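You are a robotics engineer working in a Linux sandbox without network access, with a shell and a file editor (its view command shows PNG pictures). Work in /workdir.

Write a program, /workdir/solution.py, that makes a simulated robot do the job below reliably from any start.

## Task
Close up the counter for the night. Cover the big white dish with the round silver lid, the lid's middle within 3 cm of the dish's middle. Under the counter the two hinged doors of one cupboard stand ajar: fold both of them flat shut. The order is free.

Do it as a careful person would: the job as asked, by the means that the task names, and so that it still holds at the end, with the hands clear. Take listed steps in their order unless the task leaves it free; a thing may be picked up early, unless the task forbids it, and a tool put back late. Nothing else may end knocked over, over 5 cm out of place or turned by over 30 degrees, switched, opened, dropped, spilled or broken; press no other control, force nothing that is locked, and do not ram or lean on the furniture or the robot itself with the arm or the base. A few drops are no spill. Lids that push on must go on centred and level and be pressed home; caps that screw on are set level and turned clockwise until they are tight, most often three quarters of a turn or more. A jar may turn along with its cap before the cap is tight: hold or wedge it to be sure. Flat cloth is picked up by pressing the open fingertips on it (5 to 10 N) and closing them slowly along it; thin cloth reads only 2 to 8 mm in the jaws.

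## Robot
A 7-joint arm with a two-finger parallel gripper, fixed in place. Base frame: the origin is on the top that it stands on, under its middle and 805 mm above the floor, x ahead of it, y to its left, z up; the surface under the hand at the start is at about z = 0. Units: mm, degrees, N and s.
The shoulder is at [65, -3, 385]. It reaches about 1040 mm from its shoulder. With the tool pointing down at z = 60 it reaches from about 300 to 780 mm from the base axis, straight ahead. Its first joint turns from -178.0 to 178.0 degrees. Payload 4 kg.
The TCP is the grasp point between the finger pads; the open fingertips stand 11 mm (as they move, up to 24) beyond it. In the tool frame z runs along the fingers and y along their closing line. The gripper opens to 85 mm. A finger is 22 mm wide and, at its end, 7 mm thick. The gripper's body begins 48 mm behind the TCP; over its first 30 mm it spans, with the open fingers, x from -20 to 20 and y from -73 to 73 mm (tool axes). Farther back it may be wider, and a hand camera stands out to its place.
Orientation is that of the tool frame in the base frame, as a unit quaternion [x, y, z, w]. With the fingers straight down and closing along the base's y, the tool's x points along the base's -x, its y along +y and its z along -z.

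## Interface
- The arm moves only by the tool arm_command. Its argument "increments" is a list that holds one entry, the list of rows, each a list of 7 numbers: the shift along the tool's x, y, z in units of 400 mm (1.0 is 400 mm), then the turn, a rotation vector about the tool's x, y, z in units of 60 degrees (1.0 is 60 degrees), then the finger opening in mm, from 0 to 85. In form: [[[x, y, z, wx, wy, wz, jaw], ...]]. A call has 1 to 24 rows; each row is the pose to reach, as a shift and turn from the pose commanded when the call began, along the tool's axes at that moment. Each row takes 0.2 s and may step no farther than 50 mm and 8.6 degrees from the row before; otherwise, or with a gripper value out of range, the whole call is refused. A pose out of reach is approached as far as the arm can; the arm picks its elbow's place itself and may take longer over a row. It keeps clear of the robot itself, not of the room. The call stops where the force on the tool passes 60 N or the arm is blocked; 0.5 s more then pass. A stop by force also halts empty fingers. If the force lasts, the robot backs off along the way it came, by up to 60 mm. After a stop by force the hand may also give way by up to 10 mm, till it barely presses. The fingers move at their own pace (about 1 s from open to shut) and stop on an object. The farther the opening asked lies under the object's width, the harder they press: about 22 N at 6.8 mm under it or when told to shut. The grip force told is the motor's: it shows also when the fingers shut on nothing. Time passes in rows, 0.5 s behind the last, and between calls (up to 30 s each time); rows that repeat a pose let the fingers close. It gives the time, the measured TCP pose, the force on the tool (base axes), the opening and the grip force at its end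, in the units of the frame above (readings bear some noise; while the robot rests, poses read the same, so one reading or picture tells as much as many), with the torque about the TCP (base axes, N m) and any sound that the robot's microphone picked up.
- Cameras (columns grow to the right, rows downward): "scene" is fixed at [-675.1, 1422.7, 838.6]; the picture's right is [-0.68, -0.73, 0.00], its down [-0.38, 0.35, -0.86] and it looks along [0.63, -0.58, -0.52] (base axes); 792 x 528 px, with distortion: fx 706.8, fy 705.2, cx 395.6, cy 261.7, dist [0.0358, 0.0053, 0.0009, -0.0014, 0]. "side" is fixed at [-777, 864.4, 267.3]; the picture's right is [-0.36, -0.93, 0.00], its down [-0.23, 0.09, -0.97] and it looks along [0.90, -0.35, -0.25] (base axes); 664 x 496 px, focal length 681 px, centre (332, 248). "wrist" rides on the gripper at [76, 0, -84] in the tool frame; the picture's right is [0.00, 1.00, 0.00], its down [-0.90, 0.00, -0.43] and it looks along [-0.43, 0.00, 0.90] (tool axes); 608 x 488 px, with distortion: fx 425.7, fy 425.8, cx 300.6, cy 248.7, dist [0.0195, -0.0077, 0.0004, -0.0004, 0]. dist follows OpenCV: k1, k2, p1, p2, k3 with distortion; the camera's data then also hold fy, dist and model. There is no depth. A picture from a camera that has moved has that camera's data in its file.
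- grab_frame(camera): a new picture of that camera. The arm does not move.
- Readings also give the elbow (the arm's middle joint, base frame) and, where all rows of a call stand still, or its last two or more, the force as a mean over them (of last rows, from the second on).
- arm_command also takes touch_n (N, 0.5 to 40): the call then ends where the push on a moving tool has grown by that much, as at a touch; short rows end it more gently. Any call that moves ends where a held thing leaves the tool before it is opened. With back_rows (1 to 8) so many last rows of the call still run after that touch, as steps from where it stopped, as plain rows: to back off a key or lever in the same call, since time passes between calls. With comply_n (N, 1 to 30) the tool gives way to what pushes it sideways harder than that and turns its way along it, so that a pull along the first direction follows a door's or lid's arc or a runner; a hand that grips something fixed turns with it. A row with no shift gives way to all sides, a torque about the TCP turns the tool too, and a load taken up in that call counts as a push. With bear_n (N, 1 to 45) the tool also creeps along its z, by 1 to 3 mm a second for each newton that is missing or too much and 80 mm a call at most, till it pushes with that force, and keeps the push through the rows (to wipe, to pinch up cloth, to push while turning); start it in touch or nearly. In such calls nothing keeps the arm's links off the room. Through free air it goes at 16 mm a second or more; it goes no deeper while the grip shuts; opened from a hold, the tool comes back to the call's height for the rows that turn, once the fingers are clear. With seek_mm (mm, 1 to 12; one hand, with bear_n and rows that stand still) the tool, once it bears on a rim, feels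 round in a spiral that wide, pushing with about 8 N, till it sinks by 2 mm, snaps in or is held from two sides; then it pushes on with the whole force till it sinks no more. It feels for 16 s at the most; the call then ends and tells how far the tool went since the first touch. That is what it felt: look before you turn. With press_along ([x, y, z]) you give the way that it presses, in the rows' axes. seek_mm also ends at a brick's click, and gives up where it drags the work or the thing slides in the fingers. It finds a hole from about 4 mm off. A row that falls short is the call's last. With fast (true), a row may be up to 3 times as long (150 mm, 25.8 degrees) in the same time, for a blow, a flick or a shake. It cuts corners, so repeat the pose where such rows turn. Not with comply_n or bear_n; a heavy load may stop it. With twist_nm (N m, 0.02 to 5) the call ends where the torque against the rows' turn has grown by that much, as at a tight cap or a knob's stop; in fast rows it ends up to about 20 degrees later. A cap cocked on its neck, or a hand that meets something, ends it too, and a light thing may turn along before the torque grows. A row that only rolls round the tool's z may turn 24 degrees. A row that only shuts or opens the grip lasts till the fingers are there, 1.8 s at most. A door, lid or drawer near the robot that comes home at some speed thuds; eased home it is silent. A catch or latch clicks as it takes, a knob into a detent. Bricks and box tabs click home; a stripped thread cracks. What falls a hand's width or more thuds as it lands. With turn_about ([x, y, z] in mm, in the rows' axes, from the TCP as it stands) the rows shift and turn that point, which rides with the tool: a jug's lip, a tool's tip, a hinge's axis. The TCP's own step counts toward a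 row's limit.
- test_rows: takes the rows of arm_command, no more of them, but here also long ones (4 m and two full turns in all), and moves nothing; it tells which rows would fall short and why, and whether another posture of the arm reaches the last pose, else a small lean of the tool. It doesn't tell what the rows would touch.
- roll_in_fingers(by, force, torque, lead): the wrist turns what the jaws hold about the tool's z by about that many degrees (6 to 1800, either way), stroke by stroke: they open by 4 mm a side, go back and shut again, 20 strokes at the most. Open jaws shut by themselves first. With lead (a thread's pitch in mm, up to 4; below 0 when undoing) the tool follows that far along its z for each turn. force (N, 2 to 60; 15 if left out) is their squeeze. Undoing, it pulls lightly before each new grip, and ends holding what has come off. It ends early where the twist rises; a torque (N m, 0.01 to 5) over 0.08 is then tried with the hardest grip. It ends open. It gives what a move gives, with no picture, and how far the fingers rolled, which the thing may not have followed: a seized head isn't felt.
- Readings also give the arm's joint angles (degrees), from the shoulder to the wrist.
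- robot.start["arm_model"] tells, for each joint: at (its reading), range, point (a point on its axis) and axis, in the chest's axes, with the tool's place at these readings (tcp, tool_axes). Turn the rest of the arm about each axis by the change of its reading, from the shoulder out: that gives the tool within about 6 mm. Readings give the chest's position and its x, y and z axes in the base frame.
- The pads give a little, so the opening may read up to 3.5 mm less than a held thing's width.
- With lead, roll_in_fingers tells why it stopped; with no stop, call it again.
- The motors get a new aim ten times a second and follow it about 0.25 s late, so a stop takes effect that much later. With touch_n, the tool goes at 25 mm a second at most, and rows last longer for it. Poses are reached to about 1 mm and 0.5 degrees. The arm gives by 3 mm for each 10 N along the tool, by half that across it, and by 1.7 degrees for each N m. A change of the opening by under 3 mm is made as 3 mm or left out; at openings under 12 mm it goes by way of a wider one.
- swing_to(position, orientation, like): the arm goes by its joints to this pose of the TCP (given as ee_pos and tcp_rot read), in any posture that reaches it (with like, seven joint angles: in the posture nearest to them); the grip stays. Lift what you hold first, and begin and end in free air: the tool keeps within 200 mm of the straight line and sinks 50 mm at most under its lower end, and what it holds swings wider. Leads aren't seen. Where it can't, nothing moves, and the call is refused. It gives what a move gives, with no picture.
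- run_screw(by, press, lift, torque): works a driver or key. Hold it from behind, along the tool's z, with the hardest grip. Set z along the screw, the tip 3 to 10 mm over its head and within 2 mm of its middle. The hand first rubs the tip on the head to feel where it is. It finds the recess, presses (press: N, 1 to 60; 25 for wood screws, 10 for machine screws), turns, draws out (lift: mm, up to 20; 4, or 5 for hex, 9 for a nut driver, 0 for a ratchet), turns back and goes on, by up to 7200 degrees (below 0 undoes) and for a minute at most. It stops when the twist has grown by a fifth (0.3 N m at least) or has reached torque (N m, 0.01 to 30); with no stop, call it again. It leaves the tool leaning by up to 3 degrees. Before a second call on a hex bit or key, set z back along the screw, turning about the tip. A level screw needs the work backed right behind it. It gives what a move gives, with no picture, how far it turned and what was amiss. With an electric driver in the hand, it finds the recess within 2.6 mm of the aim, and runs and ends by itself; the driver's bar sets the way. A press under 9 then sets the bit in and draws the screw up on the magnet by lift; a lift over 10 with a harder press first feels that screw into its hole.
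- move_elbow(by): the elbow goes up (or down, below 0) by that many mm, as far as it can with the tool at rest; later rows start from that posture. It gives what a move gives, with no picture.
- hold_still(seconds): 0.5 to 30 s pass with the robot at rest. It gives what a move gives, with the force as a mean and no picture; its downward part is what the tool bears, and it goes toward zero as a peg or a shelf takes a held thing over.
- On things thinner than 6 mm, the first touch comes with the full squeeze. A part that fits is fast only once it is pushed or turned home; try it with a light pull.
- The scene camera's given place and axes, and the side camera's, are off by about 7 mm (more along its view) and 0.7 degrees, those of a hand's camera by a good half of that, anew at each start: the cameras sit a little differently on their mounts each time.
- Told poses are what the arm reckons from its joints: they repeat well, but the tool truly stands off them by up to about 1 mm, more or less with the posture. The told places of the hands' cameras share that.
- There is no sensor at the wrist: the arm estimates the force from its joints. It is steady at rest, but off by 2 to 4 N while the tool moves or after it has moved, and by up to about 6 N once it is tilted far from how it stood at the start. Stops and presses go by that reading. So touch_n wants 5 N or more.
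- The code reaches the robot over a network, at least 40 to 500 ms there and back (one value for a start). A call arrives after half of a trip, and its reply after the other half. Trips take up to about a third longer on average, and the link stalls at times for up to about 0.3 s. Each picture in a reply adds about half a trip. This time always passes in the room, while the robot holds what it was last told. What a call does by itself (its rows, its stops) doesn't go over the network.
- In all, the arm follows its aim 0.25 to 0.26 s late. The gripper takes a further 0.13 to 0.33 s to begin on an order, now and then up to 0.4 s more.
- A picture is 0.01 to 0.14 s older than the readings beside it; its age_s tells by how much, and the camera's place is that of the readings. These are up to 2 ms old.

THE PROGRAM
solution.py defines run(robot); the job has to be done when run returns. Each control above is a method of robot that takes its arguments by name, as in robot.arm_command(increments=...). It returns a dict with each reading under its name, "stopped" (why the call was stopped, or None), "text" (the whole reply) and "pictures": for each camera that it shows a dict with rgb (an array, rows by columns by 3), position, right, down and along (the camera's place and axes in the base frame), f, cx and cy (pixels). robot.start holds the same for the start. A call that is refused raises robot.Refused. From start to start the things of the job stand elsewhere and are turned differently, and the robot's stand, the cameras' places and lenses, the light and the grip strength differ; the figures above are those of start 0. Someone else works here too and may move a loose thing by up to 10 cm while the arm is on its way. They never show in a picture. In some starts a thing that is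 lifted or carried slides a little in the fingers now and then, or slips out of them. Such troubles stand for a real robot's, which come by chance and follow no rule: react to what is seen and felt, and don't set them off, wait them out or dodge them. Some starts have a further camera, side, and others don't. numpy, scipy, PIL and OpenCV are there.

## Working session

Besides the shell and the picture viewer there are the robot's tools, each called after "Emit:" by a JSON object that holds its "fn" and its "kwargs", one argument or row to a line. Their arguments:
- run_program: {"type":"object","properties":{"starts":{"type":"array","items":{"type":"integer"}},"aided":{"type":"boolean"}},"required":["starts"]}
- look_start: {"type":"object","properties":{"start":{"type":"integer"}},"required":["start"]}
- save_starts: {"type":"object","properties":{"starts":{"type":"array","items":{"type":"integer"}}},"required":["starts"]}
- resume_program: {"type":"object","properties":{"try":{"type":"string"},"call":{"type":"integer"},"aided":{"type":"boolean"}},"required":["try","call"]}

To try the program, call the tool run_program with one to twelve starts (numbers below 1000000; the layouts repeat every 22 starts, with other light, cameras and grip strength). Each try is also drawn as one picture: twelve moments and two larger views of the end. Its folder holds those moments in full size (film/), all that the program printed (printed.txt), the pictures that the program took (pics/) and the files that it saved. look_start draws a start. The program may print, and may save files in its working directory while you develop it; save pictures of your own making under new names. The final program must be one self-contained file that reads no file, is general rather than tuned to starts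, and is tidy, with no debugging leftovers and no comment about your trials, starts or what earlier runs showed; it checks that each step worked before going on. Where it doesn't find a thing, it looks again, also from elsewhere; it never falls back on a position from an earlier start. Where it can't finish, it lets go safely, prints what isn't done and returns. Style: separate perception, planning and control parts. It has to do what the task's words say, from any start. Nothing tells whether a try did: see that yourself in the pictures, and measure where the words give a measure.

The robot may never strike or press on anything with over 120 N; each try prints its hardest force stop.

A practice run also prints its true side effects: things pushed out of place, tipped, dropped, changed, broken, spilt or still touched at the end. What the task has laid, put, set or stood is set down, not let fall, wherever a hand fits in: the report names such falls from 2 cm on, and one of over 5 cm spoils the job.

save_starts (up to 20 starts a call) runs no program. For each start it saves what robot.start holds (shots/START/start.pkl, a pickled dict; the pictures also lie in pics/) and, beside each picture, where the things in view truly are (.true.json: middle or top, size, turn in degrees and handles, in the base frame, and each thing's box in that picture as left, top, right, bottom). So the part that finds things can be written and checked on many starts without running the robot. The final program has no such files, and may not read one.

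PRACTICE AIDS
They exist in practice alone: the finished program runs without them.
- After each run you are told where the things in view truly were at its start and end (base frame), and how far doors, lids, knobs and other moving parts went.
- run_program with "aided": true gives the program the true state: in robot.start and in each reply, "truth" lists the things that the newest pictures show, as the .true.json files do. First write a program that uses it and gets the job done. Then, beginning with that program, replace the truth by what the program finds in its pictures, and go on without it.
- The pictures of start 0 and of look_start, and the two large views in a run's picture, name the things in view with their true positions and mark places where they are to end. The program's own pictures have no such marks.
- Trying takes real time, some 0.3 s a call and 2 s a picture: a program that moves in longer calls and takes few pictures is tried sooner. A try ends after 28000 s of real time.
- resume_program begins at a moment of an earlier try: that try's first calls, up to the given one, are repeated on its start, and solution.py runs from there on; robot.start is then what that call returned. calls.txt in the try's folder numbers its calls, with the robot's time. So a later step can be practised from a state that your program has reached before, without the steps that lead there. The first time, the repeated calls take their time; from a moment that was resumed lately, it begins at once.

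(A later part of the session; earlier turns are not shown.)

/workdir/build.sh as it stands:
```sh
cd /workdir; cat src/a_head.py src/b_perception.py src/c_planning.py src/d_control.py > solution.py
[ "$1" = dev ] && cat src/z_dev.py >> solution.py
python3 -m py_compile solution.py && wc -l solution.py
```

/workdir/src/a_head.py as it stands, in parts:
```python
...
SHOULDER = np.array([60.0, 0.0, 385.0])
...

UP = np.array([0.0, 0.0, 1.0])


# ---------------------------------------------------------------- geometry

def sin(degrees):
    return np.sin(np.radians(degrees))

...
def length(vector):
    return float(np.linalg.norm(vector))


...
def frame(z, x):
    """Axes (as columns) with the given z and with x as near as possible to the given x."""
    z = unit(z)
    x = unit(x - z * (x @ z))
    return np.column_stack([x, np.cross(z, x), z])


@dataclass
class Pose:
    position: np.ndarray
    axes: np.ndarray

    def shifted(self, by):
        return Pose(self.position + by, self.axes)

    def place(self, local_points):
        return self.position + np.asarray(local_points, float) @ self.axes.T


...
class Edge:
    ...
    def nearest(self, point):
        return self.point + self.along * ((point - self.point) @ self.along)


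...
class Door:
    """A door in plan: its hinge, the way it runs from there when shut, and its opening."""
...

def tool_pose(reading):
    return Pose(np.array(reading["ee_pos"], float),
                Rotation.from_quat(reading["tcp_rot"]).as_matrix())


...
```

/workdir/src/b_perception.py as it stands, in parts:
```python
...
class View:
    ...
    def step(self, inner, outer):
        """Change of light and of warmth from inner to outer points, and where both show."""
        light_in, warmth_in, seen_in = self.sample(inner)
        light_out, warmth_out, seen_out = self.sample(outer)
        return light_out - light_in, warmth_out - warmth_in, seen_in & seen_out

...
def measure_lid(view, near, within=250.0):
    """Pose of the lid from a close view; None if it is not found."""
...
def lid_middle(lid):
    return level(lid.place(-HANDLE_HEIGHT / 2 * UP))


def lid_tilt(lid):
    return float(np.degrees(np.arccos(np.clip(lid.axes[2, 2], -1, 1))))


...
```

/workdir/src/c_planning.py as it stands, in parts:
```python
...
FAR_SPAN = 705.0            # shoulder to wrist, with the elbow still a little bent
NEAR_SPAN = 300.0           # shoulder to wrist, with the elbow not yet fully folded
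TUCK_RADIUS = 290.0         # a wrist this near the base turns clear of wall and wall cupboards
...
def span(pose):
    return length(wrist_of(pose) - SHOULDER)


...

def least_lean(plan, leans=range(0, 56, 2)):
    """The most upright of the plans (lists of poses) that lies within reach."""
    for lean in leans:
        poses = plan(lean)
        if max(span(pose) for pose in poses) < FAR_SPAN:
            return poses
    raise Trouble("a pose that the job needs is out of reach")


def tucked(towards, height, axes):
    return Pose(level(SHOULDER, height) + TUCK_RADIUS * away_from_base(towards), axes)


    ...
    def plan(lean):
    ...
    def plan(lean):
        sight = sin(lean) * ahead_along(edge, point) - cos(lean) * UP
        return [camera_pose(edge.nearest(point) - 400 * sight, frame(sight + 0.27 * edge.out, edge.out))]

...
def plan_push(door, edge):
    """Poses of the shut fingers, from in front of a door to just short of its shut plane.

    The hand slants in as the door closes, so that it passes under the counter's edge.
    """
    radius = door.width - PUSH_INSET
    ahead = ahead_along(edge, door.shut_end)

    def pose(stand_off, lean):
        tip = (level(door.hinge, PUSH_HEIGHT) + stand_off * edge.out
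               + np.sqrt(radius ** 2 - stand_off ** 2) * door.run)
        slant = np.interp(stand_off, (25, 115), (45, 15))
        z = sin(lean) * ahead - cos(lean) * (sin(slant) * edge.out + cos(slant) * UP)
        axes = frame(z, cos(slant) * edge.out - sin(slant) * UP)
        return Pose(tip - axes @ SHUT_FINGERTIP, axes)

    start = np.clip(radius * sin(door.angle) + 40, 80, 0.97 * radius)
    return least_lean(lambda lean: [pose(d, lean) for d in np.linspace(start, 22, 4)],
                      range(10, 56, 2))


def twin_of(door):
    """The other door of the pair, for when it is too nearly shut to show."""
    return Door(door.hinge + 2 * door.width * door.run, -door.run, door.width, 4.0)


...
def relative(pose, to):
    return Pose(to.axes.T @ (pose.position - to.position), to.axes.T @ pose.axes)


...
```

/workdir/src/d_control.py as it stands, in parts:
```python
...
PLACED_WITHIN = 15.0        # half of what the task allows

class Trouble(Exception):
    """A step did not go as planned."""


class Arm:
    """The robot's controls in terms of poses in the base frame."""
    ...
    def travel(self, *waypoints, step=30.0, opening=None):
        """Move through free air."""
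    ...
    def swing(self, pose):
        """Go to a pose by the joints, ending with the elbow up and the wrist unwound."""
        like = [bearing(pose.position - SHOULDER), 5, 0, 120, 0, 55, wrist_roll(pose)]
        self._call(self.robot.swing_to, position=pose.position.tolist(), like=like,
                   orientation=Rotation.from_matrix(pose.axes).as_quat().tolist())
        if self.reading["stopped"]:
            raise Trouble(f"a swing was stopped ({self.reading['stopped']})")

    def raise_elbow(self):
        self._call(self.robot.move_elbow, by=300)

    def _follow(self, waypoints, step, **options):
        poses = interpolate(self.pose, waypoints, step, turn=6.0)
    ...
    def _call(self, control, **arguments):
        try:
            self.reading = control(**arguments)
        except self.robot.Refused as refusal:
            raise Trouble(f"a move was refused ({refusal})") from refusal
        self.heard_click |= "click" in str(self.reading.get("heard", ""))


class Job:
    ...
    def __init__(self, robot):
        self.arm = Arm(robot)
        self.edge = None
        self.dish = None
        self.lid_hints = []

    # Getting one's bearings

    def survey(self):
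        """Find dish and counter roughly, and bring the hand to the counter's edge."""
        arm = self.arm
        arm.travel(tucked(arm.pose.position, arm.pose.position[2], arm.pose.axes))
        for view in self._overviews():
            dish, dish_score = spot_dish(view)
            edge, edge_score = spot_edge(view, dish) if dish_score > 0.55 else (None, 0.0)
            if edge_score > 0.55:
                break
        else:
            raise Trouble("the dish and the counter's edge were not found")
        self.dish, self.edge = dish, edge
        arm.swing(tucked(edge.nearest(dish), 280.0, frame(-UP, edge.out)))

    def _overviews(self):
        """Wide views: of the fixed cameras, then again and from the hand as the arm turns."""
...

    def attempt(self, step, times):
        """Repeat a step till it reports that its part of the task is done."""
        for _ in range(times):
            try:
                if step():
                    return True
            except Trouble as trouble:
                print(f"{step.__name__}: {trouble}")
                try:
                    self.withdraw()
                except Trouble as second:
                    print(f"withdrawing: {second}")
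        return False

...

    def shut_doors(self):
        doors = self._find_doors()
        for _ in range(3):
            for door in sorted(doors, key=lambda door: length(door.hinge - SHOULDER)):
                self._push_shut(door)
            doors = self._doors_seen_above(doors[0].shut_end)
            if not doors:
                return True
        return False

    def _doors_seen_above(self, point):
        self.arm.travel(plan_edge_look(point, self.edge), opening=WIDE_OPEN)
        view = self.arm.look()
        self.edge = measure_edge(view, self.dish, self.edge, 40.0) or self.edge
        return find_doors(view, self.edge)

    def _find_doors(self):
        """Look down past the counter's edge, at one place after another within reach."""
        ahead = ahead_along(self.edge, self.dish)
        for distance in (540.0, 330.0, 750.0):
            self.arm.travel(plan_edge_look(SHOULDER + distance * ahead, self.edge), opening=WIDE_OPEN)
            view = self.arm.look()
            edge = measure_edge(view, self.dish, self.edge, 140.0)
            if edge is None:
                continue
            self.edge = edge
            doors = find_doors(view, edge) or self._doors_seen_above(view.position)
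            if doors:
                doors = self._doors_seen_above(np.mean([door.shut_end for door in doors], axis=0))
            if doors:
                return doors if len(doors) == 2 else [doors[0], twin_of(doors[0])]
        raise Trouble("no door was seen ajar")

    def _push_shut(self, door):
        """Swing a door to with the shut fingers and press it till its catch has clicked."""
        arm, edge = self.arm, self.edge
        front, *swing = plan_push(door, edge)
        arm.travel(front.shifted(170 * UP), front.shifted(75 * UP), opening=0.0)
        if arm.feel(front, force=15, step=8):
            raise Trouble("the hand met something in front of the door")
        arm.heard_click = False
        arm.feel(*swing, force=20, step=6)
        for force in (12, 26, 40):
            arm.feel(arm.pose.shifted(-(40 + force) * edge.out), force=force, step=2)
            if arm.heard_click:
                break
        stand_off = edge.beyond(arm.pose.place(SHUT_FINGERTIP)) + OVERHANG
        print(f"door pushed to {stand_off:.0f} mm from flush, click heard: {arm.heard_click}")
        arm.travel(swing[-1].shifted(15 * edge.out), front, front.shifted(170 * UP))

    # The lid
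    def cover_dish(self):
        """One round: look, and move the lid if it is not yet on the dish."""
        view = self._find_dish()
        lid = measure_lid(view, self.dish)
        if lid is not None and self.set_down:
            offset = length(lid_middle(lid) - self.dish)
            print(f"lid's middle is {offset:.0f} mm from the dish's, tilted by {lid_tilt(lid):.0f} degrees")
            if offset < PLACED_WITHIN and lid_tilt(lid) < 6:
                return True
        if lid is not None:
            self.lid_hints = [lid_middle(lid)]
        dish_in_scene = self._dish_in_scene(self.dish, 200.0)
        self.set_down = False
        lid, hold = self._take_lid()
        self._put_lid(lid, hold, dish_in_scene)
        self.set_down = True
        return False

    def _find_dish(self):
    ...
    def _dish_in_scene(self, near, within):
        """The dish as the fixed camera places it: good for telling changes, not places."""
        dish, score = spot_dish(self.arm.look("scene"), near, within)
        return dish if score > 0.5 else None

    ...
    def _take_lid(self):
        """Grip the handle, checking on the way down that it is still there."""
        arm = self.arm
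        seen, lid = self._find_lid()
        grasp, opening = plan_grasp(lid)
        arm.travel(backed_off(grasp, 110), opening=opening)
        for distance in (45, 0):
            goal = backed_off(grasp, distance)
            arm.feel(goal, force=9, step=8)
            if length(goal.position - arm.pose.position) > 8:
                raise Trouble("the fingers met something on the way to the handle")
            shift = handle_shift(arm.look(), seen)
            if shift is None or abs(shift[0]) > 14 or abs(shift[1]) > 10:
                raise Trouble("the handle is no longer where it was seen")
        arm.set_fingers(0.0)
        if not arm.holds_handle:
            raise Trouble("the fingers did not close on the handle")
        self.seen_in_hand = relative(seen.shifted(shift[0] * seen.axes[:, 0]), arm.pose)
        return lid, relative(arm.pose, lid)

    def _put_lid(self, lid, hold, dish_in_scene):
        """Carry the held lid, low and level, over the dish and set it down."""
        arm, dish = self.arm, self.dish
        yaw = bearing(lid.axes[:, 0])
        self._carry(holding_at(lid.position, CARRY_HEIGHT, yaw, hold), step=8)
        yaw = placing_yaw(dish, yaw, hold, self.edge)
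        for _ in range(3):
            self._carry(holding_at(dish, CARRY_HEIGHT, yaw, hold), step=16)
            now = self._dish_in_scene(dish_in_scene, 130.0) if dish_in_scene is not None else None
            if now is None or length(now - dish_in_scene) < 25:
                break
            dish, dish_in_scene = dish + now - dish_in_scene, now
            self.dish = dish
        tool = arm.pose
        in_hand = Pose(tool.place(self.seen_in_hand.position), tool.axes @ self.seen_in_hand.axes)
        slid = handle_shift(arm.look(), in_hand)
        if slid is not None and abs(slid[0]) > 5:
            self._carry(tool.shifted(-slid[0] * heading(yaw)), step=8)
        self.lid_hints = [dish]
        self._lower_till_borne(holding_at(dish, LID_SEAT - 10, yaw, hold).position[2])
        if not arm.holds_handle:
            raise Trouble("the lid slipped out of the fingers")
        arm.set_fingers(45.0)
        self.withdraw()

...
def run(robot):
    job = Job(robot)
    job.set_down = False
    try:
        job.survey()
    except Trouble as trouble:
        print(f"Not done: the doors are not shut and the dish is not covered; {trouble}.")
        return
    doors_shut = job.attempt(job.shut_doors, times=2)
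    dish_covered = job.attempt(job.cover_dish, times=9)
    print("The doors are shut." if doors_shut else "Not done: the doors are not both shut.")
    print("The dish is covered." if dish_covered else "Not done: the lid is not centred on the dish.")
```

```bash
cd /workdir && head -40 runs/004_start0/log.txt | cut -c1-230; grep -n "def " runs/004_start0/solution.py; sed -n 1,140p runs/004_start0/solution.py | grep -n -A40 -i "doors" | head -100
```

```text
start 0.0 [238.7, 377.5, 277.2] F [0.0, 0.0, 0.0] gap 85.3 q [59, 23, -8, 103, 4, 54, 112] el [151, 139, 772]    [15.0, 15.0] [622.0, 580.0, 34.0] 0 [357.0, 322.0, 20.0]
dishview 2.5 [303.6, 375.2, 348.2] F [-1.0, -0.3, -0.1] gap 85.3 q [56, 22, -1, 90, 0, 68, 78] el [150, 126, 776]    [15.0, 15.0] [622.0, 580.0, 34.0] 0 [357.0, 322.0, 20.0]
doorview 4.6 [391.2, 550.4, 298.0] F [-0.7, -1.4, -0.5] gap 85.3 q [49, 50, -6, 51, -10, 78, 84] el [274, 241, 655]    [15.0, 15.0] [622.0, 580.0, 34.0] 0 [357.0, 322.0, 20.0]
beta 18
above 7.8 [247.3, 635.3, 112.3] F [-1.7, 1.0, 1.8] gap 0.0 q [91, 62, 16, 65, 11, 49, 46] el [58, 374, 579]    [15.0, 15.0] [622.0, 580.0, 34.0] 0 [357.0, 322.0, 20.0]
front 10.9 [244.5, 633.8, -58.9] F [-1.1, -0.4, 1.6] gap 0.0 q [92, 80, 17, 59, 10, 38, 41] el [55, 415, 455]    [15.0, 15.0] [622.0, 580.0, 34.0] 0 [357.0, 322.0, 20.0]
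push 15.2 [305.2, 574.2, -69.1] F [-2.2, -0.6, 0.5] gap 0.0 q [95, 96, 27, 36, 17, 69, 40] el [31, 417, 335]  click  [-0.0, 15.0] [622.0, 580.0, 34.0] 0 [357.0, 322.0, 20.0]
push 16.6 [312.9, 567.3, -69.7] F [-0.8, -0.2, 1.7] gap 0.0 q [95, 96, 27, 40, 18, 66, 40] el [30, 417, 341]    [-0.0, 15.0] [622.0, 580.0, 34.0] 0 [357.0, 322.0, 20.0]
creep 18.2 [315.2, 565.1, -69.5] F [-1.2, 1.1, 2.4] gap 0.0 q [95, 95, 28, 41, 18, 66, 40] el [30, 418, 344]    [-0.0, 15.0] [622.0, 580.0, 34.0] 0 [357.0, 322.0, 20.0]
creep 19.8 [317.3, 562.9, -69.8] F [-2.1, 0.7, 2.9] gap 0.0 q [95, 95, 28, 42, 18, 65, 39] el [30, 418, 345]    [-0.0, 15.0] [622.0, 580.0, 34.0] 0 [357.0, 322.0, 20.0]
creep 21.4 [319.1, 561.1, -69.6] F [-1.0, -0.4, 1.1] gap 0.0 q [95, 95, 28, 42, 18, 64, 39] el [30, 418, 347]    [-0.0, 15.0] [622.0, 580.0, 34.0] 0 [357.0, 322.0, 20.0]
creep 23.1 [321.1, 558.6, -69.3] F [-1.7, -0.6, 3.0] gap 0.0 q [95, 94, 28, 43, 18, 64, 39] el [30, 418, 349]    [-0.0, 15.0] [622.0, 580.0, 34.0] 0 [357.0, 322.0, 20.0]
creep 24.7 [321.1, 558.4, -69.3] F [-4.4, 3.1, 2.8] gap 0.0 q [95, 94, 28, 44, 18, 63, 39] el [29, 418, 353]    [-0.0, 15.0] [622.0, 580.0, 34.0] 0 [357.0, 322.0, 20.0]
creep 26.3 [321.1, 558.3, -69.2] F [-6.3, 5.2, 2.1] gap 0.0 q [95, 94, 28, 45, 18, 62, 39] el [28, 419, 355]    [-0.0, 15.0] [622.0, 580.0, 34.0] 0 [357.0, 322.0, 20.0]
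creep 27.9 [321.1, 558.2, -69.1] F [-8.4, 7.1, 1.7] gap 0.0 q [95, 93, 27, 46, 18, 61, 39] el [28, 419, 357]    [-0.0, 15.0] [622.0, 580.0, 34.0] 0 [357.0, 322.0, 20.0]
creep 29.6 [321.1, 558.1, -69.0] F [-10.3, 9.0, 1.0] gap 0.0 q [95, 93, 27, 46, 18, 61, 39] el [27, 419, 359]    [-0.0, 15.0] [622.0, 580.0, 34.0] 0 [357.0, 322.0, 20.0]
creep 31.2 [321.1, 558.0, -69.1] F [-12.5, 10.2, 0.1] gap 0.0 q [96, 93, 29, 47, 16, 60, 40] el [23, 418, 359]    [-0.0, 15.0] [622.0, 580.0, 34.0] 0 [357.0, 322.0, 20.0]
['stopped', 'text', 'time', 'ee_pos', 'tcp_rot', 'force', 'mean force', 'wrist_torque', 'finger_gap', 'gripper_force', 'joint angles', 'elbow', "joints allow a turn about the tool's z of", 'chest position', 'chest axes', 'truth', 
back 32.4 [300.7, 580.4, -70.6] F [-1.6, -0.4, 1.6] gap 0.0 q [95, 97, 28, 34, 16, 70, 41] el [29, 416, 328]    [-0.0, 15.0] [622.0, 580.0, 34.0] 0 [357.0, 322.0, 20.0]
back 34.0 [255.8, 624.2, -61.1] F [1.5, -1.5, 1.3] gap 0.0 q [93, 82, 20, 56, 10, 43, 41] el [47, 417, 439]    [-0.0, 15.0] [622.0, 580.0, 34.0] 0 [357.0, 322.0, 20.0]
up 36.4 [245.8, 634.1, 111.8] F [0.5, -0.5, 2.0] gap 0.0 q [92, 62, 17, 66, 10, 48, 47] el [53, 373, 579]    [-0.0, 15.0] [622.0, 580.0, 34.0] 0 [357.0, 322.0, 20.0]
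beta 58
above 39.0 [379.8, 764.4, 101.1] F [-1.4, 0.0, 2.2] gap 0.0 q [102, 84, 52, 64, 18, 10, 19] el [-16, 412, 425]    [-0.0, 15.0] [622.0, 580.0, 34.0] 0 [357.0, 322.0, 20.0]
front 41.4 [380.8, 764.1, -68.9] F [-1.8, -1.6, 1.6] gap 0.0 q [99, 106, 60, 45, 13, 14, 6] el [7, 399, 263]    [-0.0, 15.0] [622.0, 580.0, 34.0] 0 [357.0, 322.0, 20.0]
push 45.6 [441.5, 703.8, -75.9] F [-3.3, 1.5, 1.7] gap 0.0 q [96, 112, 64, 37, 18, 32, 22] el [29, 386, 220]  click  [-0.0, 0.0] [622.0, 580.0, 34.0] 0 [357.0, 322.0, 20.0]
push 47.3 [448.1, 696.3, -76.6] F [-2.3, 4.3, 3.1] gap 0.0 q [96, 113, 64, 39, 19, 31, 21] el [27, 385, 218]    [-0.0, 0.0] [622.0, 580.0, 34.0] 0 [357.0, 322.0, 20.0]
creep 48.9 [448.0, 695.6, -76.3] F [-3.7, 6.8, 1.7] gap 0.0 q [96, 112, 64, 39, 19, 31, 21] el [27, 385, 219]    [-0.0, 0.0] [622.0, 580.0, 34.0] 0 [357.0, 322.0, 20.0]
creep 50.5 [448.0, 695.3, -76.2] F [-4.9, 9.1, 0.3] gap 0.0 q [96, 112, 64, 39, 19, 32, 21] el [28, 385, 219]    [-0.0, 0.0] [622.0, 580.0, 34.0] 0 [357.0, 322.0, 20.0]
creep 52.1 [448.0, 694.7, -75.9] F [-6.9, 12.1, -1.2] gap 0.0 q [96, 112, 64, 38, 19, 32, 21] el [27, 385, 219]    [-0.0, 0.0] [622.0, 580.0, 34.0] 0 [357.0, 322.0, 20.0]
creep 53.8 [448.2, 694.6, -75.8] F [-8.6, 12.9, -1.9] gap 0.0 q [96, 112, 64, 38, 19, 32, 21] el [28, 385, 218]    [-0.0, 0.0] [622.0, 580.0, 34.0] 0 [357.0, 322.0, 20.0]
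back 54.8 [428.0, 714.9, -76.7] F [-2.1, -0.4, 3.5] gap 0.0 q [95, 113, 62, 31, 19, 37, 23] el [36, 386, 218]    [-0.0, 0.0] [622.0, 580.0, 34.0] 0 [357.0, 322.0, 20.0]
back 57.4 [390.2, 755.9, -70.2] F [-2.2, -0.3, 0.8] gap 0.0 q [98, 107, 60, 44, 13, 17, 10] el [10, 398, 258]    [-0.0, 0.0] [622.0, 580.0, 34.0] 0 [357.0, 322.0, 20.0]
up 59.1 [379.3, 762.9, 101.3] F [-2.2, 0.6, 1.4] gap 0.0 q [102, 84, 53, 65, 18, 9, 18] el [-22, 411, 421]    [-0.0, 0.0] [622.0, 580.0, 34.0] 0 [357.0, 322.0, 20.0]
doorview 61.8 [390.4, 550.8, 300.3] F [-0.5, 0.0, -0.1] gap 85.3 q [44, 51, -21, 52, 1, 76, 78] el [298, 220, 652]    [-0.0, 0.0] [622.0, 580.0, 34.0] 0 [357.0, 322.0, 20.0]
elbow 63.0 [391.4, 550.7, 300.2] F [0.0, -0.8, 0.5] gap 85.3 q [48, 50, -10, 51, -8, 77, 83] el [280, 234, 657]   OOR [-0.0, 0.0] [622.0, 580.0, 34.0] 0 [357.0, 322.0, 20.0]
lidview 64.7 [517.4, 570.8, 298.3] F [-0.7, 0.0, 1.2] gap 85.3 q [51, 53, -2, 44, 4, 67, 82] el [275, 260, 636]    [-0.0, 0.0] [622.0, 580.0, 34.0] 0 [357.0, 322.0, 20.0]
lidview 66.7 [455.5, 506.6, 253.7] F [0.1, -1.6, 2.3] gap 85.3 q [59, 35, 6, 101, 10, 8, 71] el [191, 204, 729]    [-0.0, 0.0] [622.0, 580.0, 34.0] 0 [357.0, 322.0, 20.0]
tilt 19
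pre 69.4 [596.2, 555.3, 163.8] F [0.5, -0.1, 1.3] gap 55.1 q [44, 64, -4, 48, 6, 49, 86] el [333, 261, 571]    [-0.0, 0.0] [622.0, 580.0, 34.0] 0 [357.0, 322.0, 20.0]
down 74.7 [621.3, 579.8, 58.2] F [-0.5, -0.6, 3.2] gap 55.1 q [45, 79, -4, 33, 6, 49, 87] el [357, 287, 466]    [-0.0, 0.0] [622.0, 580.0, 34.0] 0 [357.0, 322.0, 20.0]
6:def pr(*a): print(*a,file=LOG,flush=True)
7:def unit(v): v=np.asarray(v,float); return v/np.linalg.norm(v)
8:def frame(z,x):
10:def span(p,R): return np.linalg.norm(p-309.5*R[:,2]-SH)
13:    def __init__(s,robot): s.r=robot; s.last=robot.start; s.jaw=85.; s.T={}; s.n=0; s.views=[]
15:    def p(s): return np.array(s.last['ee_pos'],float)
17:    def R(s): return Rot.from_quat(s.last['tcp_rot']).as_matrix()
18:    def log(s,tag):
21:    def move(s,p,R=None,jaw=None,step=35,turn=7,hold=0,tag='',**kw):
32:    def swing(s,p,R,tag):
35:    def look(s,tag,cam='wrist'):
39:def viewpose(target,lean,fw,v,dist=430):
43:def run(robot):
55:        def pose(d,al,be):
52:    A.move(*dv,tag='doorview'); A.look('doors')
53-    for sgn in (-1,1):
54-        tip=o+sgn*100*u-78*UP
55-        def pose(d,al,be):
56-            z=sin(be)*u-cos(be)*(sin(al)*v+cos(al)*UP); R=frame(z,cos(al)*v-sin(al)*UP)
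57-            return tip+d*v-R@[-11,0,24],R
58-        for be in range(10,60,2):
59-            if max(span(*pose(*k,be)) for k in((115,15),(25,45)))<705: break
60-        pr('beta',be)
61-        p,R=pose(115,15,be)
62-        A.move(p+170*UP,R,jaw=0,tag='above')
63-        A.move(p,R,step=20,tag='front'); A.look('front')
64-        A.move(*pose(25,45,be),step=6,touch_n=30,tag='push')
65-        A.move(*pose(12,45,be),step=3,touch_n=30,tag='push')
66-        for k in range(20):
67-            A.move(A.p-3*v,step=1.5,hold=2,tag='creep')
68-            if A.last['force']@v>(15 if A.T['dish cupboard %s door'%('right' if sgn<0 else 'left')]['now']<0.1 else 45): break
69-        if sgn<0: pr(list(A.last))
70-        A.move(A.p+45*v,tag='back'); A.look('shut')
71-        A.move(*pose(100,20,be),tag='back')
72-        A.move(p+170*UP,R,tag='up')
73:    A.move(*dv,jaw=85,tag='doorview'); A.last=robot.move_elbow(by=300); A.log('elbow'); A.look('doors2')
74-    for attempt in range(3):
75-      for again in range(3):
76-        L=lid(); z0=T['soup pot lid']['foot_top_z'][0]; fw=unit(L-SH*[1,1,0])
77-        for lean in range(0,60,2):
78-            if span(*viewpose(L+20*UP,lean,fw,v,400))<700: break
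79-        A.move(*viewpose(L+20*UP,lean,fw,v,400),jaw=85,tag='lidview'); A.look('lidA')
80-        A.move(*viewpose(L+20*UP,lean+20,fw,v,400),tag='lidview'); A.look('lidB')
81-        H=np.array(T['soup pot lid']['handles'][0]); yaw=T['soup pot lid']['yaw']; hx=np.array([cos(yaw),sin(yaw),0]); hx*=np.sign(hx@v)
82-        fw=np.cross(hx,UP)
83-        for t in range(0,50):
84-            R=frame(-UP*cos(t)+fw*sin(t),hx)
85-            if span(H,R)<712: break
86-        pr('tilt',t); z=R[:,2]
87-        A.move(H-110*z,R,jaw=55,tag='pre'); A.look('pre')
88-        if np.linalg.norm(np.array(T['soup pot lid']['handles'][0])-H)<5: break
89-      A.move(H,step=10,touch_n=12,tag='down')
90-      A.move(A.p,jaw=0,hold=3,tag='grip'); A.look('grip')
91-      A.move(H*[1,1,0]+122*UP,step=10,hold=2,tag='lift'); A.look('lift'); A.look('liftscene','scene')
92-      for psi in range(0,95,5):
93-          R2=Rot.from_euler('z',-psi,degrees=True).as_matrix()@R
94-          if span(dish()+87*UP,R2)>330: break
95-      pr('psi',psi)
96-      if A.last['finger_gap']>5: A.move(dish()+122*UP,R2,step=20,hold=2,tag='carry'); A.look('carry'); A.look('carryscene','scene')
97-      if A.last['finger_gap']>5: A.move(dish()+78*UP,R2,step=3,touch_n=7,tag='set')
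98-      A.move(A.p,jaw=50,hold=3,tag='open')
99-      A.move(A.p+100*UP,tag='leave')
100-      A.move(*viewpose(dish()+40*UP,0,u,v,420),jaw=85,tag='check'); A.look('check')
101-      if np.linalg.norm(dish()-lid())<15: break
```

```bash
cd /workdir && cp -r src src_008 && python3 - <<'EOF'
import re
def sub(path, old, new):
    s=open(path).read(); assert s.count(old)==1,(path,old,s.count(old)); open(path,'w').write(s.replace(old,new))
H,P,C='src/a_head.py','src/c_planning.py','src/d_control.py'
sub(C,'''class Trouble(Exception):
    """A step did not go as planned."""


''','')
sub(H,'''UP = np.array([0.0, 0.0, 1.0])

''','''UP = np.array([0.0, 0.0, 1.0])


class Trouble(Exception):
    """A step did not go as planned."""

''')
s=open(H).read().rstrip('\n')+'\n\n'; open(H,'w').write(s)
s=open(P).read().strip('\n'); open(P,'w').write('\n\n'+s+'\n')
sub(P,'''NEAR_SPAN = 300.0 ''','''FULL_SPAN = 730.0           # the same, with the arm all but straight
NEAR_SPAN = 300.0 ''')
sub(P,'''def least_lean(plan, leans=range(0, 56, 2)):
    """The most upright of the plans (lists of poses) that lies within reach."""
    for lean in leans:
        poses = plan(lean)
        if max(span(pose) for pose in poses) < FAR_SPAN:
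            return poses
    raise Trouble("a pose that the job needs is out of reach")
''','''def least_lean(plan, leans=range(0, 56, 2)):
    """The most upright of the plans (lists of poses) that lies within reach."""
    for limit in (FAR_SPAN, FULL_SPAN):
        for lean in leans:
            poses = plan(lean)
            if max(span(pose) for pose in poses) < limit:
                return poses
    raise Trouble("a pose that the job needs is out of reach")
''')
sub(P,"range(10, 56, 2))","range(10, 62, 2))")
sub(P,'''def twin_of(door):
    """The other door of the pair, for when it is too nearly shut to show."""
    return Door(door.hinge + 2 * door.width * door.run, -door.run, door.width, 4.0)
''','''def pair_of(doors):
    """Both doors of the cupboard, the nearer first; one of them may be too nearly shut to show."""
    if len(doors) < 2 or length(doors[0].shut_end - doors[1].shut_end) > 80:
        door = max(doors, key=lambda door: door.width)
        doors = [door, Door(door.hinge + 2 * door.width * door.run, -door.run, door.width, 4.0)]
    return sorted(doors, key=lambda door: length(door.hinge - SHOULDER))
''')
sub(C,'''    def raise_elbow(self):
        self._call(self.robot.move_elbow, by=300)

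''','')
sub(C,'''        arm.swing(tucked(edge.nearest(dish), 280.0, frame(-UP, edge.out)))
''','''        arm.swing(tucked(edge.nearest(dish), 280.0, frame(-UP, edge.out)))
        return True
''')
sub(C,'''    def attempt(self, step, times):
        """Repeat a step till it reports that its part of the task is done."""
        for _ in range(times):
            try:
                if step():
                    return True
            except Trouble as trouble:
                print(f"{step.__name__}: {trouble}")
''','''    def attempt(self, step, *arguments, times):
        """Repeat a step till it reports that its part of the task is done."""
        for _ in range(times):
            try:
                if step(*arguments):
                    return True
            except Trouble as trouble:
                print(f"{step.__name__.strip('_')}: {trouble}")
''')
sub(C,'''    def shut_doors(self):
        doors = self._find_doors()
        for _ in range(3):
            for door in sorted(doors, key=lambda door: length(door.hinge - SHOULDER)):
                self._push_shut(door)
            doors = self._doors_seen_above(doors[0].shut_end)
            if not doors:
                return True
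        return False
''','''    def shut_doors(self):
        """Push each door that is not yet home, then look whether one still stands out."""
        if not self.doors:
            self.doors = self._find_doors()
        for k, door in enumerate(self.doors):
            if not self.door_home[k]:
                self.door_home[k] = self.attempt(self._push_shut, door, times=1)
        for seen in self._doors_seen_above(self.doors[0].shut_end):
            for k, door in enumerate(self.doors):
                if length(seen.hinge - door.hinge) < 50:
                    door.angle, self.door_home[k] = seen.angle, False
        return all(self.door_home)
''')
sub(C,'''                return doors if len(doors) == 2 else [doors[0], twin_of(doors[0])]
''','''                return pair_of(doors)
''')
sub(C,'''        print(f"door pushed to {stand_off:.0f} mm from flush, click heard: {arm.heard_click}")
        arm.travel(swing[-1].shifted(15 * edge.out), front, front.shifted(170 * UP))
''','''        home = arm.heard_click or stand_off < 8
        arm.travel(swing[-1].shifted(15 * edge.out), front, front.shifted(170 * UP))
        return home
''')
sub(C,'''        self.lid_hints = []

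''','''        self.lid_hints = []
        self.doors = []
        self.door_home = [False, False]

''')
sub(C,'''        """One round: look, and move the lid if it is not yet on the dish."""
        view = self._find_dish()
        lid = measure_lid(view, self.dish)
        if lid is not None and self.set_down:
            offset = length(lid_middle(lid) - self.dish)
            print(f"lid's middle is {offset:.0f} mm from the dish's, tilted by {lid_tilt(lid):.0f} degrees")
            if offset < PLACED_WITHIN and lid_tilt(lid) < 6:
                return True
        if lid is not None:
            self.lid_hints = [lid_middle(lid)]
        dish_in_scene = self._dish_in_scene(self.dish, 200.0)
        self.set_down = False
        lid, hold = self._take_lid()
        self._put_lid(lid, hold, dish_in_scene)
        self.set_down = True
        return False
''','''        """Lay the lid on the dish and look whether it lies centred and level there."""
        self._lid_by_dish()
        dish_in_scene = self._dish_in_scene(self.dish, 200.0)
        self._put_lid(self._take_lid(), dish_in_scene)
        lid = self._lid_by_dish()
        if lid is None:
            raise Trouble("the lid is not seen on the dish")
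        offset, tilt = length(lid_middle(lid) - self.dish), lid_tilt(lid)
        print(f"The lid lies {offset:.0f} mm from the dish's middle, tilted by {tilt:.0f} degrees.")
        return offset < PLACED_WITHIN and tilt < 6

    def _lid_by_dish(self):
        """Measure the dish afresh; gives the lid if the same view shows it."""
        view = self._find_dish()
        lid = measure_lid(view, self.dish)
        if lid is not None:
            self.lid_hints = [lid_middle(lid)]
        return lid
''')
sub(C,'''        self.seen_in_hand = relative(seen.shifted(shift[0] * seen.axes[:, 0]), arm.pose)
        return lid, relative(arm.pose, lid)

    def _put_lid(self, lid, hold, dish_in_scene):
        """Carry the held lid, low and level, over the dish and set it down."""
        arm, dish = self.arm, self.dish
''','''        seen = seen.shifted(shift[0] * seen.axes[:, 0])
        return Grip(lid, relative(arm.pose, lid), relative(seen, arm.pose))

    def _put_lid(self, grip, dish_in_scene):
        """Carry the held lid, low and level, over the dish and set it down."""
        arm, dish, lid, hold = self.arm, self.dish, grip.lid, grip.hold
''')
sub(C,'''        in_hand = Pose(tool.place(self.seen_in_hand.position), tool.axes @ self.seen_in_hand.axes)
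''','''        in_hand = Pose(tool.place(grip.seen.position), tool.axes @ grip.seen.axes)
''')
sub(H,'''def tool_pose(reading):''','''@dataclass
class Grip:
    """How the lid was taken."""
    lid: Pose       # where it lay
    hold: Pose      # the tool in the lid's frame
    seen: Pose      # the lid in the tool's frame, as the hand camera places it


def tool_pose(reading):''')
sub(C,'''    job.set_down = False
    try:
        job.survey()
    except Trouble as trouble:
        print(f"Not done: the doors are not shut and the dish is not covered; {trouble}.")
        return
    doors_shut = job.attempt(job.shut_doors, times=2)
    dish_covered = job.attempt(job.cover_dish, times=9)
''','''    oriented = job.attempt(job.survey, times=2)
    doors_shut = oriented and job.attempt(job.shut_doors, times=3)
    dish_covered = oriented and job.attempt(job.cover_dish, times=8)
''')
EOF
bash build.sh dev
```

```text
1099 solution.py
```

Emit:
{"fn": "run_program", "kwargs": {
  "starts": [0,2,5,6,7,8,9,11,13,15,16,17]
}}

```text
start 0: the program ran to its end; ended at 94 s after 42 calls; force stops 0; side effects: none; picture: runs/009_start0/film.png
truly, at the start (base frame, mm): soup pot lid middle [622.0, 580.0, 34.0], turned 135.0 degrees; serving dish middle [357.0, 322.0, 20.0], turned 124.0 degrees; dish cupboard right door middle [240.0, 504.0, -367.0], turned to 15.0 degrees (shut 0.0, open 100.0); dish cupboard left door middle [529.0, 792.0, -367.0], turned to 15.0 degrees (shut 0.0, open 100.0)
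truly, at the end (base frame, mm): soup pot lid middle [357.0, 323.0, 61.0], turned 136.0 degrees; serving dish middle [357.0, 322.0, 20.0], turned 124.0 degrees; dish cupboard right door middle [280.0, 471.0, -367.0], turned to -0.0 degrees (shut 0.0, open 100.0); dish cupboard left door middle [562.0, 753.0, -367.0], turned to 0.0 degrees (shut 0.0, open 100.0)
truly, parts that move: dish cupboard right door turns from 0 (shut) to 100 (open) degrees: 15 at the start, -0 to 15 on the way, -0 at the end; dish cupboard left door turns from 0 (shut) to 100 (open) degrees: 15 at the start, 0 to 15 on the way, 0 at the end; order bell knob slides from 0 (shut) to 6 (open) mm: -0 at the start, -0 to -0 on the way, -0 at the end
The lid lies 4 mm from the dish's middle, tilted by 1 degrees.
The doors are shut.
The dish is covered.

start 2: the program ran to its end; ended at 98 s after 42 calls; force stops 0; side effects: none; picture: runs/009_start2/film.png
truly, at the start (base frame, mm): soup pot lid middle [622.0, 580.0, 34.0], turned 135.0 degrees; serving dish middle [357.0, 322.0, 20.0], turned 124.0 degrees; dish cupboard right door middle [240.0, 504.0, -367.0], turned to 15.0 degrees (shut 0.0, open 100.0); dish cupboard left door middle [529.0, 792.0, -367.0], turned to 15.0 degrees (shut 0.0, open 100.0)
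truly, at the end (base frame, mm): soup pot lid middle [360.0, 326.0, 61.0], turned 135.0 degrees; serving dish middle [357.0, 322.0, 20.0], turned 124.0 degrees; dish cupboard right door middle [280.0, 471.0, -367.0], turned to -0.0 degrees (shut 0.0, open 100.0); dish cupboard left door middle [562.0, 753.0, -367.0], turned to -0.0 degrees (shut 0.0, open 100.0)
truly, parts that move: dish cupboard right door turns from 0 (shut) to 100 (open) degrees: 15 at the start, -0 to 15 on the way, -0 at the end; dish cupboard left door turns from 0 (shut) to 100 (open) degrees: 15 at the start, -0 to 15 on the way, -0 at the end; order bell knob slides from 0 (shut) to 6 (open) mm: -0 at the start, -0 to -0 on the way, -0 at the end
The lid lies 5 mm from the dish's middle, tilted by 1 degrees.
The doors are shut.
The dish is covered.

start 5: the program ran to its end; ended at 116 s after 42 calls; force stops 0; side effects: none; picture: runs/009_start5/film.png
truly, at the start (base frame, mm): soup pot lid middle [750.0, -30.0, 34.0], turned 90.0 degrees; serving dish middle [380.0, -25.0, 20.0], turned 79.0 degrees; dish cupboard right door middle [426.0, 186.0, -367.0], turned to 15.0 degrees (shut 0.0, open 100.0); dish cupboard left door middle [834.0, 187.0, -367.0], turned to 15.0 degrees (shut 0.0, open 100.0)
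truly, at the end (base frame, mm): soup pot lid middle [377.0, -23.0, 61.0], turned 91.0 degrees; serving dish middle [380.0, -25.0, 20.0], turned 79.0 degrees; dish cupboard right door middle [431.0, 135.0, -367.0], turned to -0.0 degrees (shut 0.0, open 100.0); dish cupboard left door middle [829.0, 135.0, -367.0], turned to -0.0 degrees (shut 0.0, open 100.0)
truly, parts that move: dish cupboard right door turns from 0 (shut) to 100 (open) degrees: 15 at the start, -0 to 15 on the way, -0 at the end; dish cupboard left door turns from 0 (shut) to 100 (open) degrees: 15 at the start, -0 to 15 on the way, -0 at the end; order bell knob slides from 0 (shut) to 6 (open) mm: -0 at the start, -0 to -0 on the way, -0 at the end
The lid lies 3 mm from the dish's middle, tilted by 1 degrees.
The doors are shut.
The dish is covered.

start 6: the program ran to its end; ended at 116 s after 41 calls; force stops 0; side effects: none; picture: runs/009_start6/film.png
truly, at the start (base frame, mm): soup pot lid middle [800.0, -30.0, 34.0], turned 90.0 degrees; serving dish middle [430.0, -25.0, 20.0], turned 79.0 degrees; dish cupboard right door middle [476.0, 186.0, -367.0], turned to 15.0 degrees (shut 0.0, open 100.0); dish cupboard left door middle [884.0, 187.0, -367.0], turned to 15.0 degrees (shut 0.0, open 100.0)
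truly, at the end (base frame, mm): soup pot lid middle [430.0, -25.0, 61.0], turned 90.0 degrees; serving dish middle [430.0, -25.0, 20.0], turned 79.0 degrees; dish cupboard right door middle [481.0, 135.0, -367.0], turned to -0.0 degrees (shut 0.0, open 100.0); dish cupboard left door middle [879.0, 135.0, -367.0], turned to -0.0 degrees (shut 0.0, open 100.0)
truly, parts that move: dish cupboard right door turns from 0 (shut) to 100 (open) degrees: 15 at the start, -0 to 15 on the way, -0 at the end; dish cupboard left door turns from 0 (shut) to 100 (open) degrees: 15 at the start, -0 to 15 on the way, -0 at the end; order bell knob slides from 0 (shut) to 6 (open) mm: -0 at the start, -0 to -0 on the way, -0 at the end
The lid lies 1 mm from the dish's middle, tilted by 1 degrees.
The doors are shut.
The dish is covered.

start 7: the program ran to its end; ended at 96 s after 40 calls; force stops 0; side effects: none; picture: runs/009_start7/film.png
truly, at the start (base frame, mm): soup pot lid middle [750.0, -30.0, 34.0], turned 90.0 degrees; serving dish middle [380.0, -25.0, 20.0], turned 79.0 degrees; dish cupboard right door middle [426.0, 186.0, -367.0], turned to 15.0 degrees (shut 0.0, open 100.0); dish cupboard left door middle [834.0, 187.0, -367.0], turned to 15.0 degrees (shut 0.0, open 100.0)
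truly, at the end (base frame, mm): soup pot lid middle [381.0, -24.0, 61.0], turned 90.0 degrees; serving dish middle [380.0, -25.0, 20.0], turned 79.0 degrees; dish cupboard right door middle [431.0, 135.0, -367.0], turned to -0.0 degrees (shut 0.0, open 100.0); dish cupboard left door middle [829.0, 135.0, -367.0], turned to -0.0 degrees (shut 0.0, open 100.0)
truly, parts that move: dish cupboard right door turns from 0 (shut) to 100 (open) degrees: 15 at the start, -0 to 15 on the way, -0 at the end; dish cupboard left door turns from 0 (shut) to 100 (open) degrees: 15 at the start, -0 to 15 on the way, -0 at the end; order bell knob slides from 0 (shut) to 6 (open) mm: -0 at the start, -0 to -0 on the way, -0 at the end
The lid lies 2 mm from the dish's middle, tilted by 0 degrees.
The doors are shut.
The dish is covered.

start 8: the program ran to its end; ended at 96 s after 40 calls; force stops 0; side effects: none; picture: runs/009_start8/film.png
truly, at the start (base frame, mm): soup pot lid middle [800.0, -30.0, 34.0], turned 90.0 degrees; serving dish middle [430.0, -25.0, 20.0], turned 79.0 degrees; dish cupboard right door middle [476.0, 186.0, -367.0], turned to 15.0 degrees (shut 0.0, open 100.0); dish cupboard left door middle [884.0, 187.0, -367.0], turned to 15.0 degrees (shut 0.0, open 100.0)
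truly, at the end (base frame, mm): soup pot lid middle [432.0, -24.0, 61.0], turned 90.0 degrees; serving dish middle [430.0, -25.0, 20.0], turned 79.0 degrees; dish cupboard right door middle [481.0, 135.0, -367.0], turned to -0.0 degrees (shut 0.0, open 100.0); dish cupboard left door middle [879.0, 135.0, -367.0], turned to -0.0 degrees (shut 0.0, open 100.0)
truly, parts that move: dish cupboard right door turns from 0 (shut) to 100 (open) degrees: 15 at the start, -0 to 15 on the way, -0 at the end; dish cupboard left door turns from 0 (shut) to 100 (open) degrees: 15 at the start, -0 to 15 on the way, -0 at the end; order bell knob slides from 0 (shut) to 6 (open) mm: -0 at the start, -0 to -0 on the way, -0 at the end
The lid lies 3 mm from the dish's middle, tilted by 1 degrees.
The doors are shut.
The dish is covered.

start 9: the program ran to its end; ended at 94 s after 40 calls; force stops 0; side effects: none; picture: runs/009_start9/film.png
truly, at the start (base frame, mm): soup pot lid middle [750.0, -30.0, 34.0], turned 90.0 degrees; serving dish middle [380.0, -25.0, 20.0], turned 79.0 degrees; dish cupboard right door middle [426.0, 186.0, -367.0], turned to 15.0 degrees (shut 0.0, open 100.0); dish cupboard left door middle [834.0, 187.0, -367.0], turned to 15.0 degrees (shut 0.0, open 100.0)
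truly, at the end (base frame, mm): soup pot lid middle [379.0, -22.0, 61.0], turned 90.0 degrees; serving dish middle [380.0, -25.0, 20.0], turned 79.0 degrees; dish cupboard right door middle [431.0, 135.0, -367.0], turned to -0.0 degrees (shut 0.0, open 100.0); dish cupboard left door middle [829.0, 135.0, -367.0], turned to -0.0 degrees (shut 0.0, open 100.0)
truly, parts that move: dish cupboard right door turns from 0 (shut) to 100 (open) degrees: 15 at the start, -0 to 15 on the way, -0 at the end; dish cupboard left door turns from 0 (shut) to 100 (open) degrees: 15 at the start, -0 to 15 on the way, -0 at the end; order bell knob slides from 0 (shut) to 6 (open) mm: -0 at the start, -0 to -0 on the way, -0 at the end
The lid lies 2 mm from the dish's middle, tilted by 1 degrees.
The doors are shut.
The dish is covered.

start 11: the program ran to its end; ended at 130 s after 56 calls; force stops 0; side effects: none; picture: runs/009_start11/film.png
truly, at the start (base frame, mm): soup pot lid middle [750.0, -30.0, 34.0], turned 90.0 degrees; serving dish middle [380.0, -25.0, 20.0], turned 79.0 degrees; dish cupboard right door middle [426.0, 186.0, -367.0], turned to 15.0 degrees (shut 0.0, open 100.0); dish cupboard left door middle [834.0, 187.0, -367.0], turned to 15.0 degrees (shut 0.0, open 100.0); steel scourer middle [71.0, -240.0, 7.0], turned 91.0 degrees
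truly, at the end (base frame, mm): soup pot lid middle [386.0, -22.0, 62.0], turned 91.0 degrees; serving dish middle [380.0, -25.0, 20.0], turned 79.0 degrees; dish cupboard right door middle [431.0, 135.0, -367.0], turned to -0.0 degrees (shut 0.0, open 100.0); dish cupboard left door middle [829.0, 135.0, -367.0], turned to -0.0 degrees (shut 0.0, open 100.0)
truly, parts that move: dish cupboard right door turns from 0 (shut) to 100 (open) degrees: 15 at the start, -0 to 15 on the way, -0 at the end; dish cupboard left door turns from 0 (shut) to 100 (open) degrees: 15 at the start, -0 to 15 on the way, -0 at the end; order bell knob slides from 0 (shut) to 6 (open) mm: -0 at the start, -0 to -0 on the way, -0 at the end
cover_dish: a move was stopped (stopped in row 5: the held thing left the tool; the commanded pose is now the measured one)
The lid lies 8 mm from the dish's middle, tilted by 2 degrees.
The doors are shut.
The dish is covered.

start 13: the program ran to its end; ended at 103 s after 40 calls; force stops 0; side effects: none; picture: runs/009_start13/film.png
truly, at the start (base frame, mm): soup pot lid middle [800.0, -30.0, 34.0], turned 90.0 degrees; serving dish middle [430.0, -25.0, 20.0], turned 79.0 degrees; dish cupboard right door middle [476.0, 186.0, -367.0], turned to 15.0 degrees (shut 0.0, open 100.0); dish cupboard left door middle [884.0, 186.0, -367.0], turned to 15.0 degrees (shut 0.0, open 100.0)
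truly, at the end (base frame, mm): soup pot lid middle [435.0, -23.0, 61.0], turned 90.0 degrees; serving dish middle [430.0, -25.0, 20.0], turned 79.0 degrees; dish cupboard right door middle [481.0, 135.0, -367.0], turned to -0.0 degrees (shut 0.0, open 100.0); dish cupboard left door middle [879.0, 135.0, -367.0], turned to -0.0 degrees (shut 0.0, open 100.0)
truly, parts that move: dish cupboard right door turns from 0 (shut) to 100 (open) degrees: 15 at the start, -0 to 15 on the way, -0 at the end; dish cupboard left door turns from 0 (shut) to 100 (open) degrees: 15 at the start, -0 to 15 on the way, -0 at the end; order bell knob slides from 0 (shut) to 6 (open) mm: -0 at the start, -0 to -0 on the way, -0 at the end
The lid lies 5 mm from the dish's middle, tilted by 2 degrees.
The doors are shut.
The dish is covered.

start 15: the program ran to its end; ended at 107 s after 42 calls; force stops 0; side effects: none; picture: runs/009_start15/film.png
truly, at the start (base frame, mm): soup pot lid middle [750.0, -30.0, 34.0], turned 90.0 degrees; serving dish middle [380.0, -25.0, 20.0], turned 79.0 degrees; dish cupboard right door middle [426.0, 186.0, -367.0], turned to 15.0 degrees (shut 0.0, open 100.0); dish cupboard left door middle [834.0, 187.0, -367.0], turned to 15.0 degrees (shut 0.0, open 100.0)
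truly, at the end (base frame, mm): soup pot lid middle [380.0, -24.0, 61.0], turned 90.0 degrees; serving dish middle [380.0, -25.0, 20.0], turned 79.0 degrees; dish cupboard right door middle [431.0, 135.0, -367.0], turned to -0.0 degrees (shut 0.0, open 100.0); dish cupboard left door middle [829.0, 135.0, -367.0], turned to -0.0 degrees (shut 0.0, open 100.0)
truly, parts that move: dish cupboard right door turns from 0 (shut) to 100 (open) degrees: 15 at the start, -0 to 15 on the way, -0 at the end; dish cupboard left door turns from 0 (shut) to 100 (open) degrees: 15 at the start, -0 to 15 on the way, -0 at the end; order bell knob slides from 0 (shut) to 6 (open) mm: -0 at the start, -0 to -0 on the way, -0 at the end
The lid lies 2 mm from the dish's middle, tilted by 1 degrees.
The doors are shut.
The dish is covered.

start 16: the program ran to its end; ended at 109 s after 40 calls; force stops 0; side effects: none; picture: runs/009_start16/film.png
truly, at the start (base frame, mm): soup pot lid middle [750.0, -30.0, 34.0], turned 90.0 degrees; serving dish middle [380.0, -25.0, 20.0], turned 79.0 degrees; dish cupboard right door middle [426.0, 186.0, -367.0], turned to 15.0 degrees (shut 0.0, open 100.0); dish cupboard left door middle [834.0, 187.0, -367.0], turned to 15.0 degrees (shut 0.0, open 100.0)
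truly, at the end (base frame, mm): soup pot lid middle [382.0, -21.0, 61.0], turned 90.0 degrees; serving dish middle [380.0, -25.0, 20.0], turned 79.0 degrees; dish cupboard right door middle [431.0, 135.0, -367.0], turned to -0.0 degrees (shut 0.0, open 100.0); dish cupboard left door middle [829.0, 135.0, -367.0], turned to -0.0 degrees (shut 0.0, open 100.0)
truly, parts that move: dish cupboard right door turns from 0 (shut) to 100 (open) degrees: 15 at the start, -0 to 15 on the way, -0 at the end; dish cupboard left door turns from 0 (shut) to 100 (open) degrees: 15 at the start, -0 to 15 on the way, -0 at the end; order bell knob slides from 0 (shut) to 6 (open) mm: -0 at the start, -0 to -0 on the way, -0 at the end
The lid lies 2 mm from the dish's middle, tilted by 2 degrees.
The doors are shut.
The dish is covered.

start 17: the program ran to its end; ended at 104 s after 40 calls; force stops 0; side effects: none; picture: runs/009_start17/film.png
truly, at the start (base frame, mm): soup pot lid middle [750.0, -30.0, 34.0], turned 90.0 degrees; serving dish middle [380.0, -25.0, 20.0], turned 79.0 degrees; dish cupboard right door middle [426.0, 186.0, -367.0], turned to 15.0 degrees (shut 0.0, open 100.0); dish cupboard left door middle [834.0, 187.0, -367.0], turned to 15.0 degrees (shut 0.0, open 100.0)
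truly, at the end (base frame, mm): soup pot lid middle [379.0, -25.0, 61.0], turned 90.0 degrees; serving dish middle [380.0, -25.0, 20.0], turned 79.0 degrees; dish cupboard right door middle [431.0, 135.0, -367.0], turned to -0.0 degrees (shut 0.0, open 100.0); dish cupboard left door middle [829.0, 135.0, -367.0], turned to -0.0 degrees (shut 0.0, open 100.0)
truly, parts that move: dish cupboard right door turns from 0 (shut) to 100 (open) degrees: 15 at the start, -0 to 15 on the way, -0 at the end; dish cupboard left door turns from 0 (shut) to 100 (open) degrees: 15 at the start, -0 to 15 on the way, -0 at the end; order bell knob slides from 0 (shut) to 6 (open) mm: -0 at the start, -0 to -0 on the way, -0 at the end
The lid lies 1 mm from the dish's middle, tilted by 0 degrees.
The doors are shut.
The dish is covered.
```

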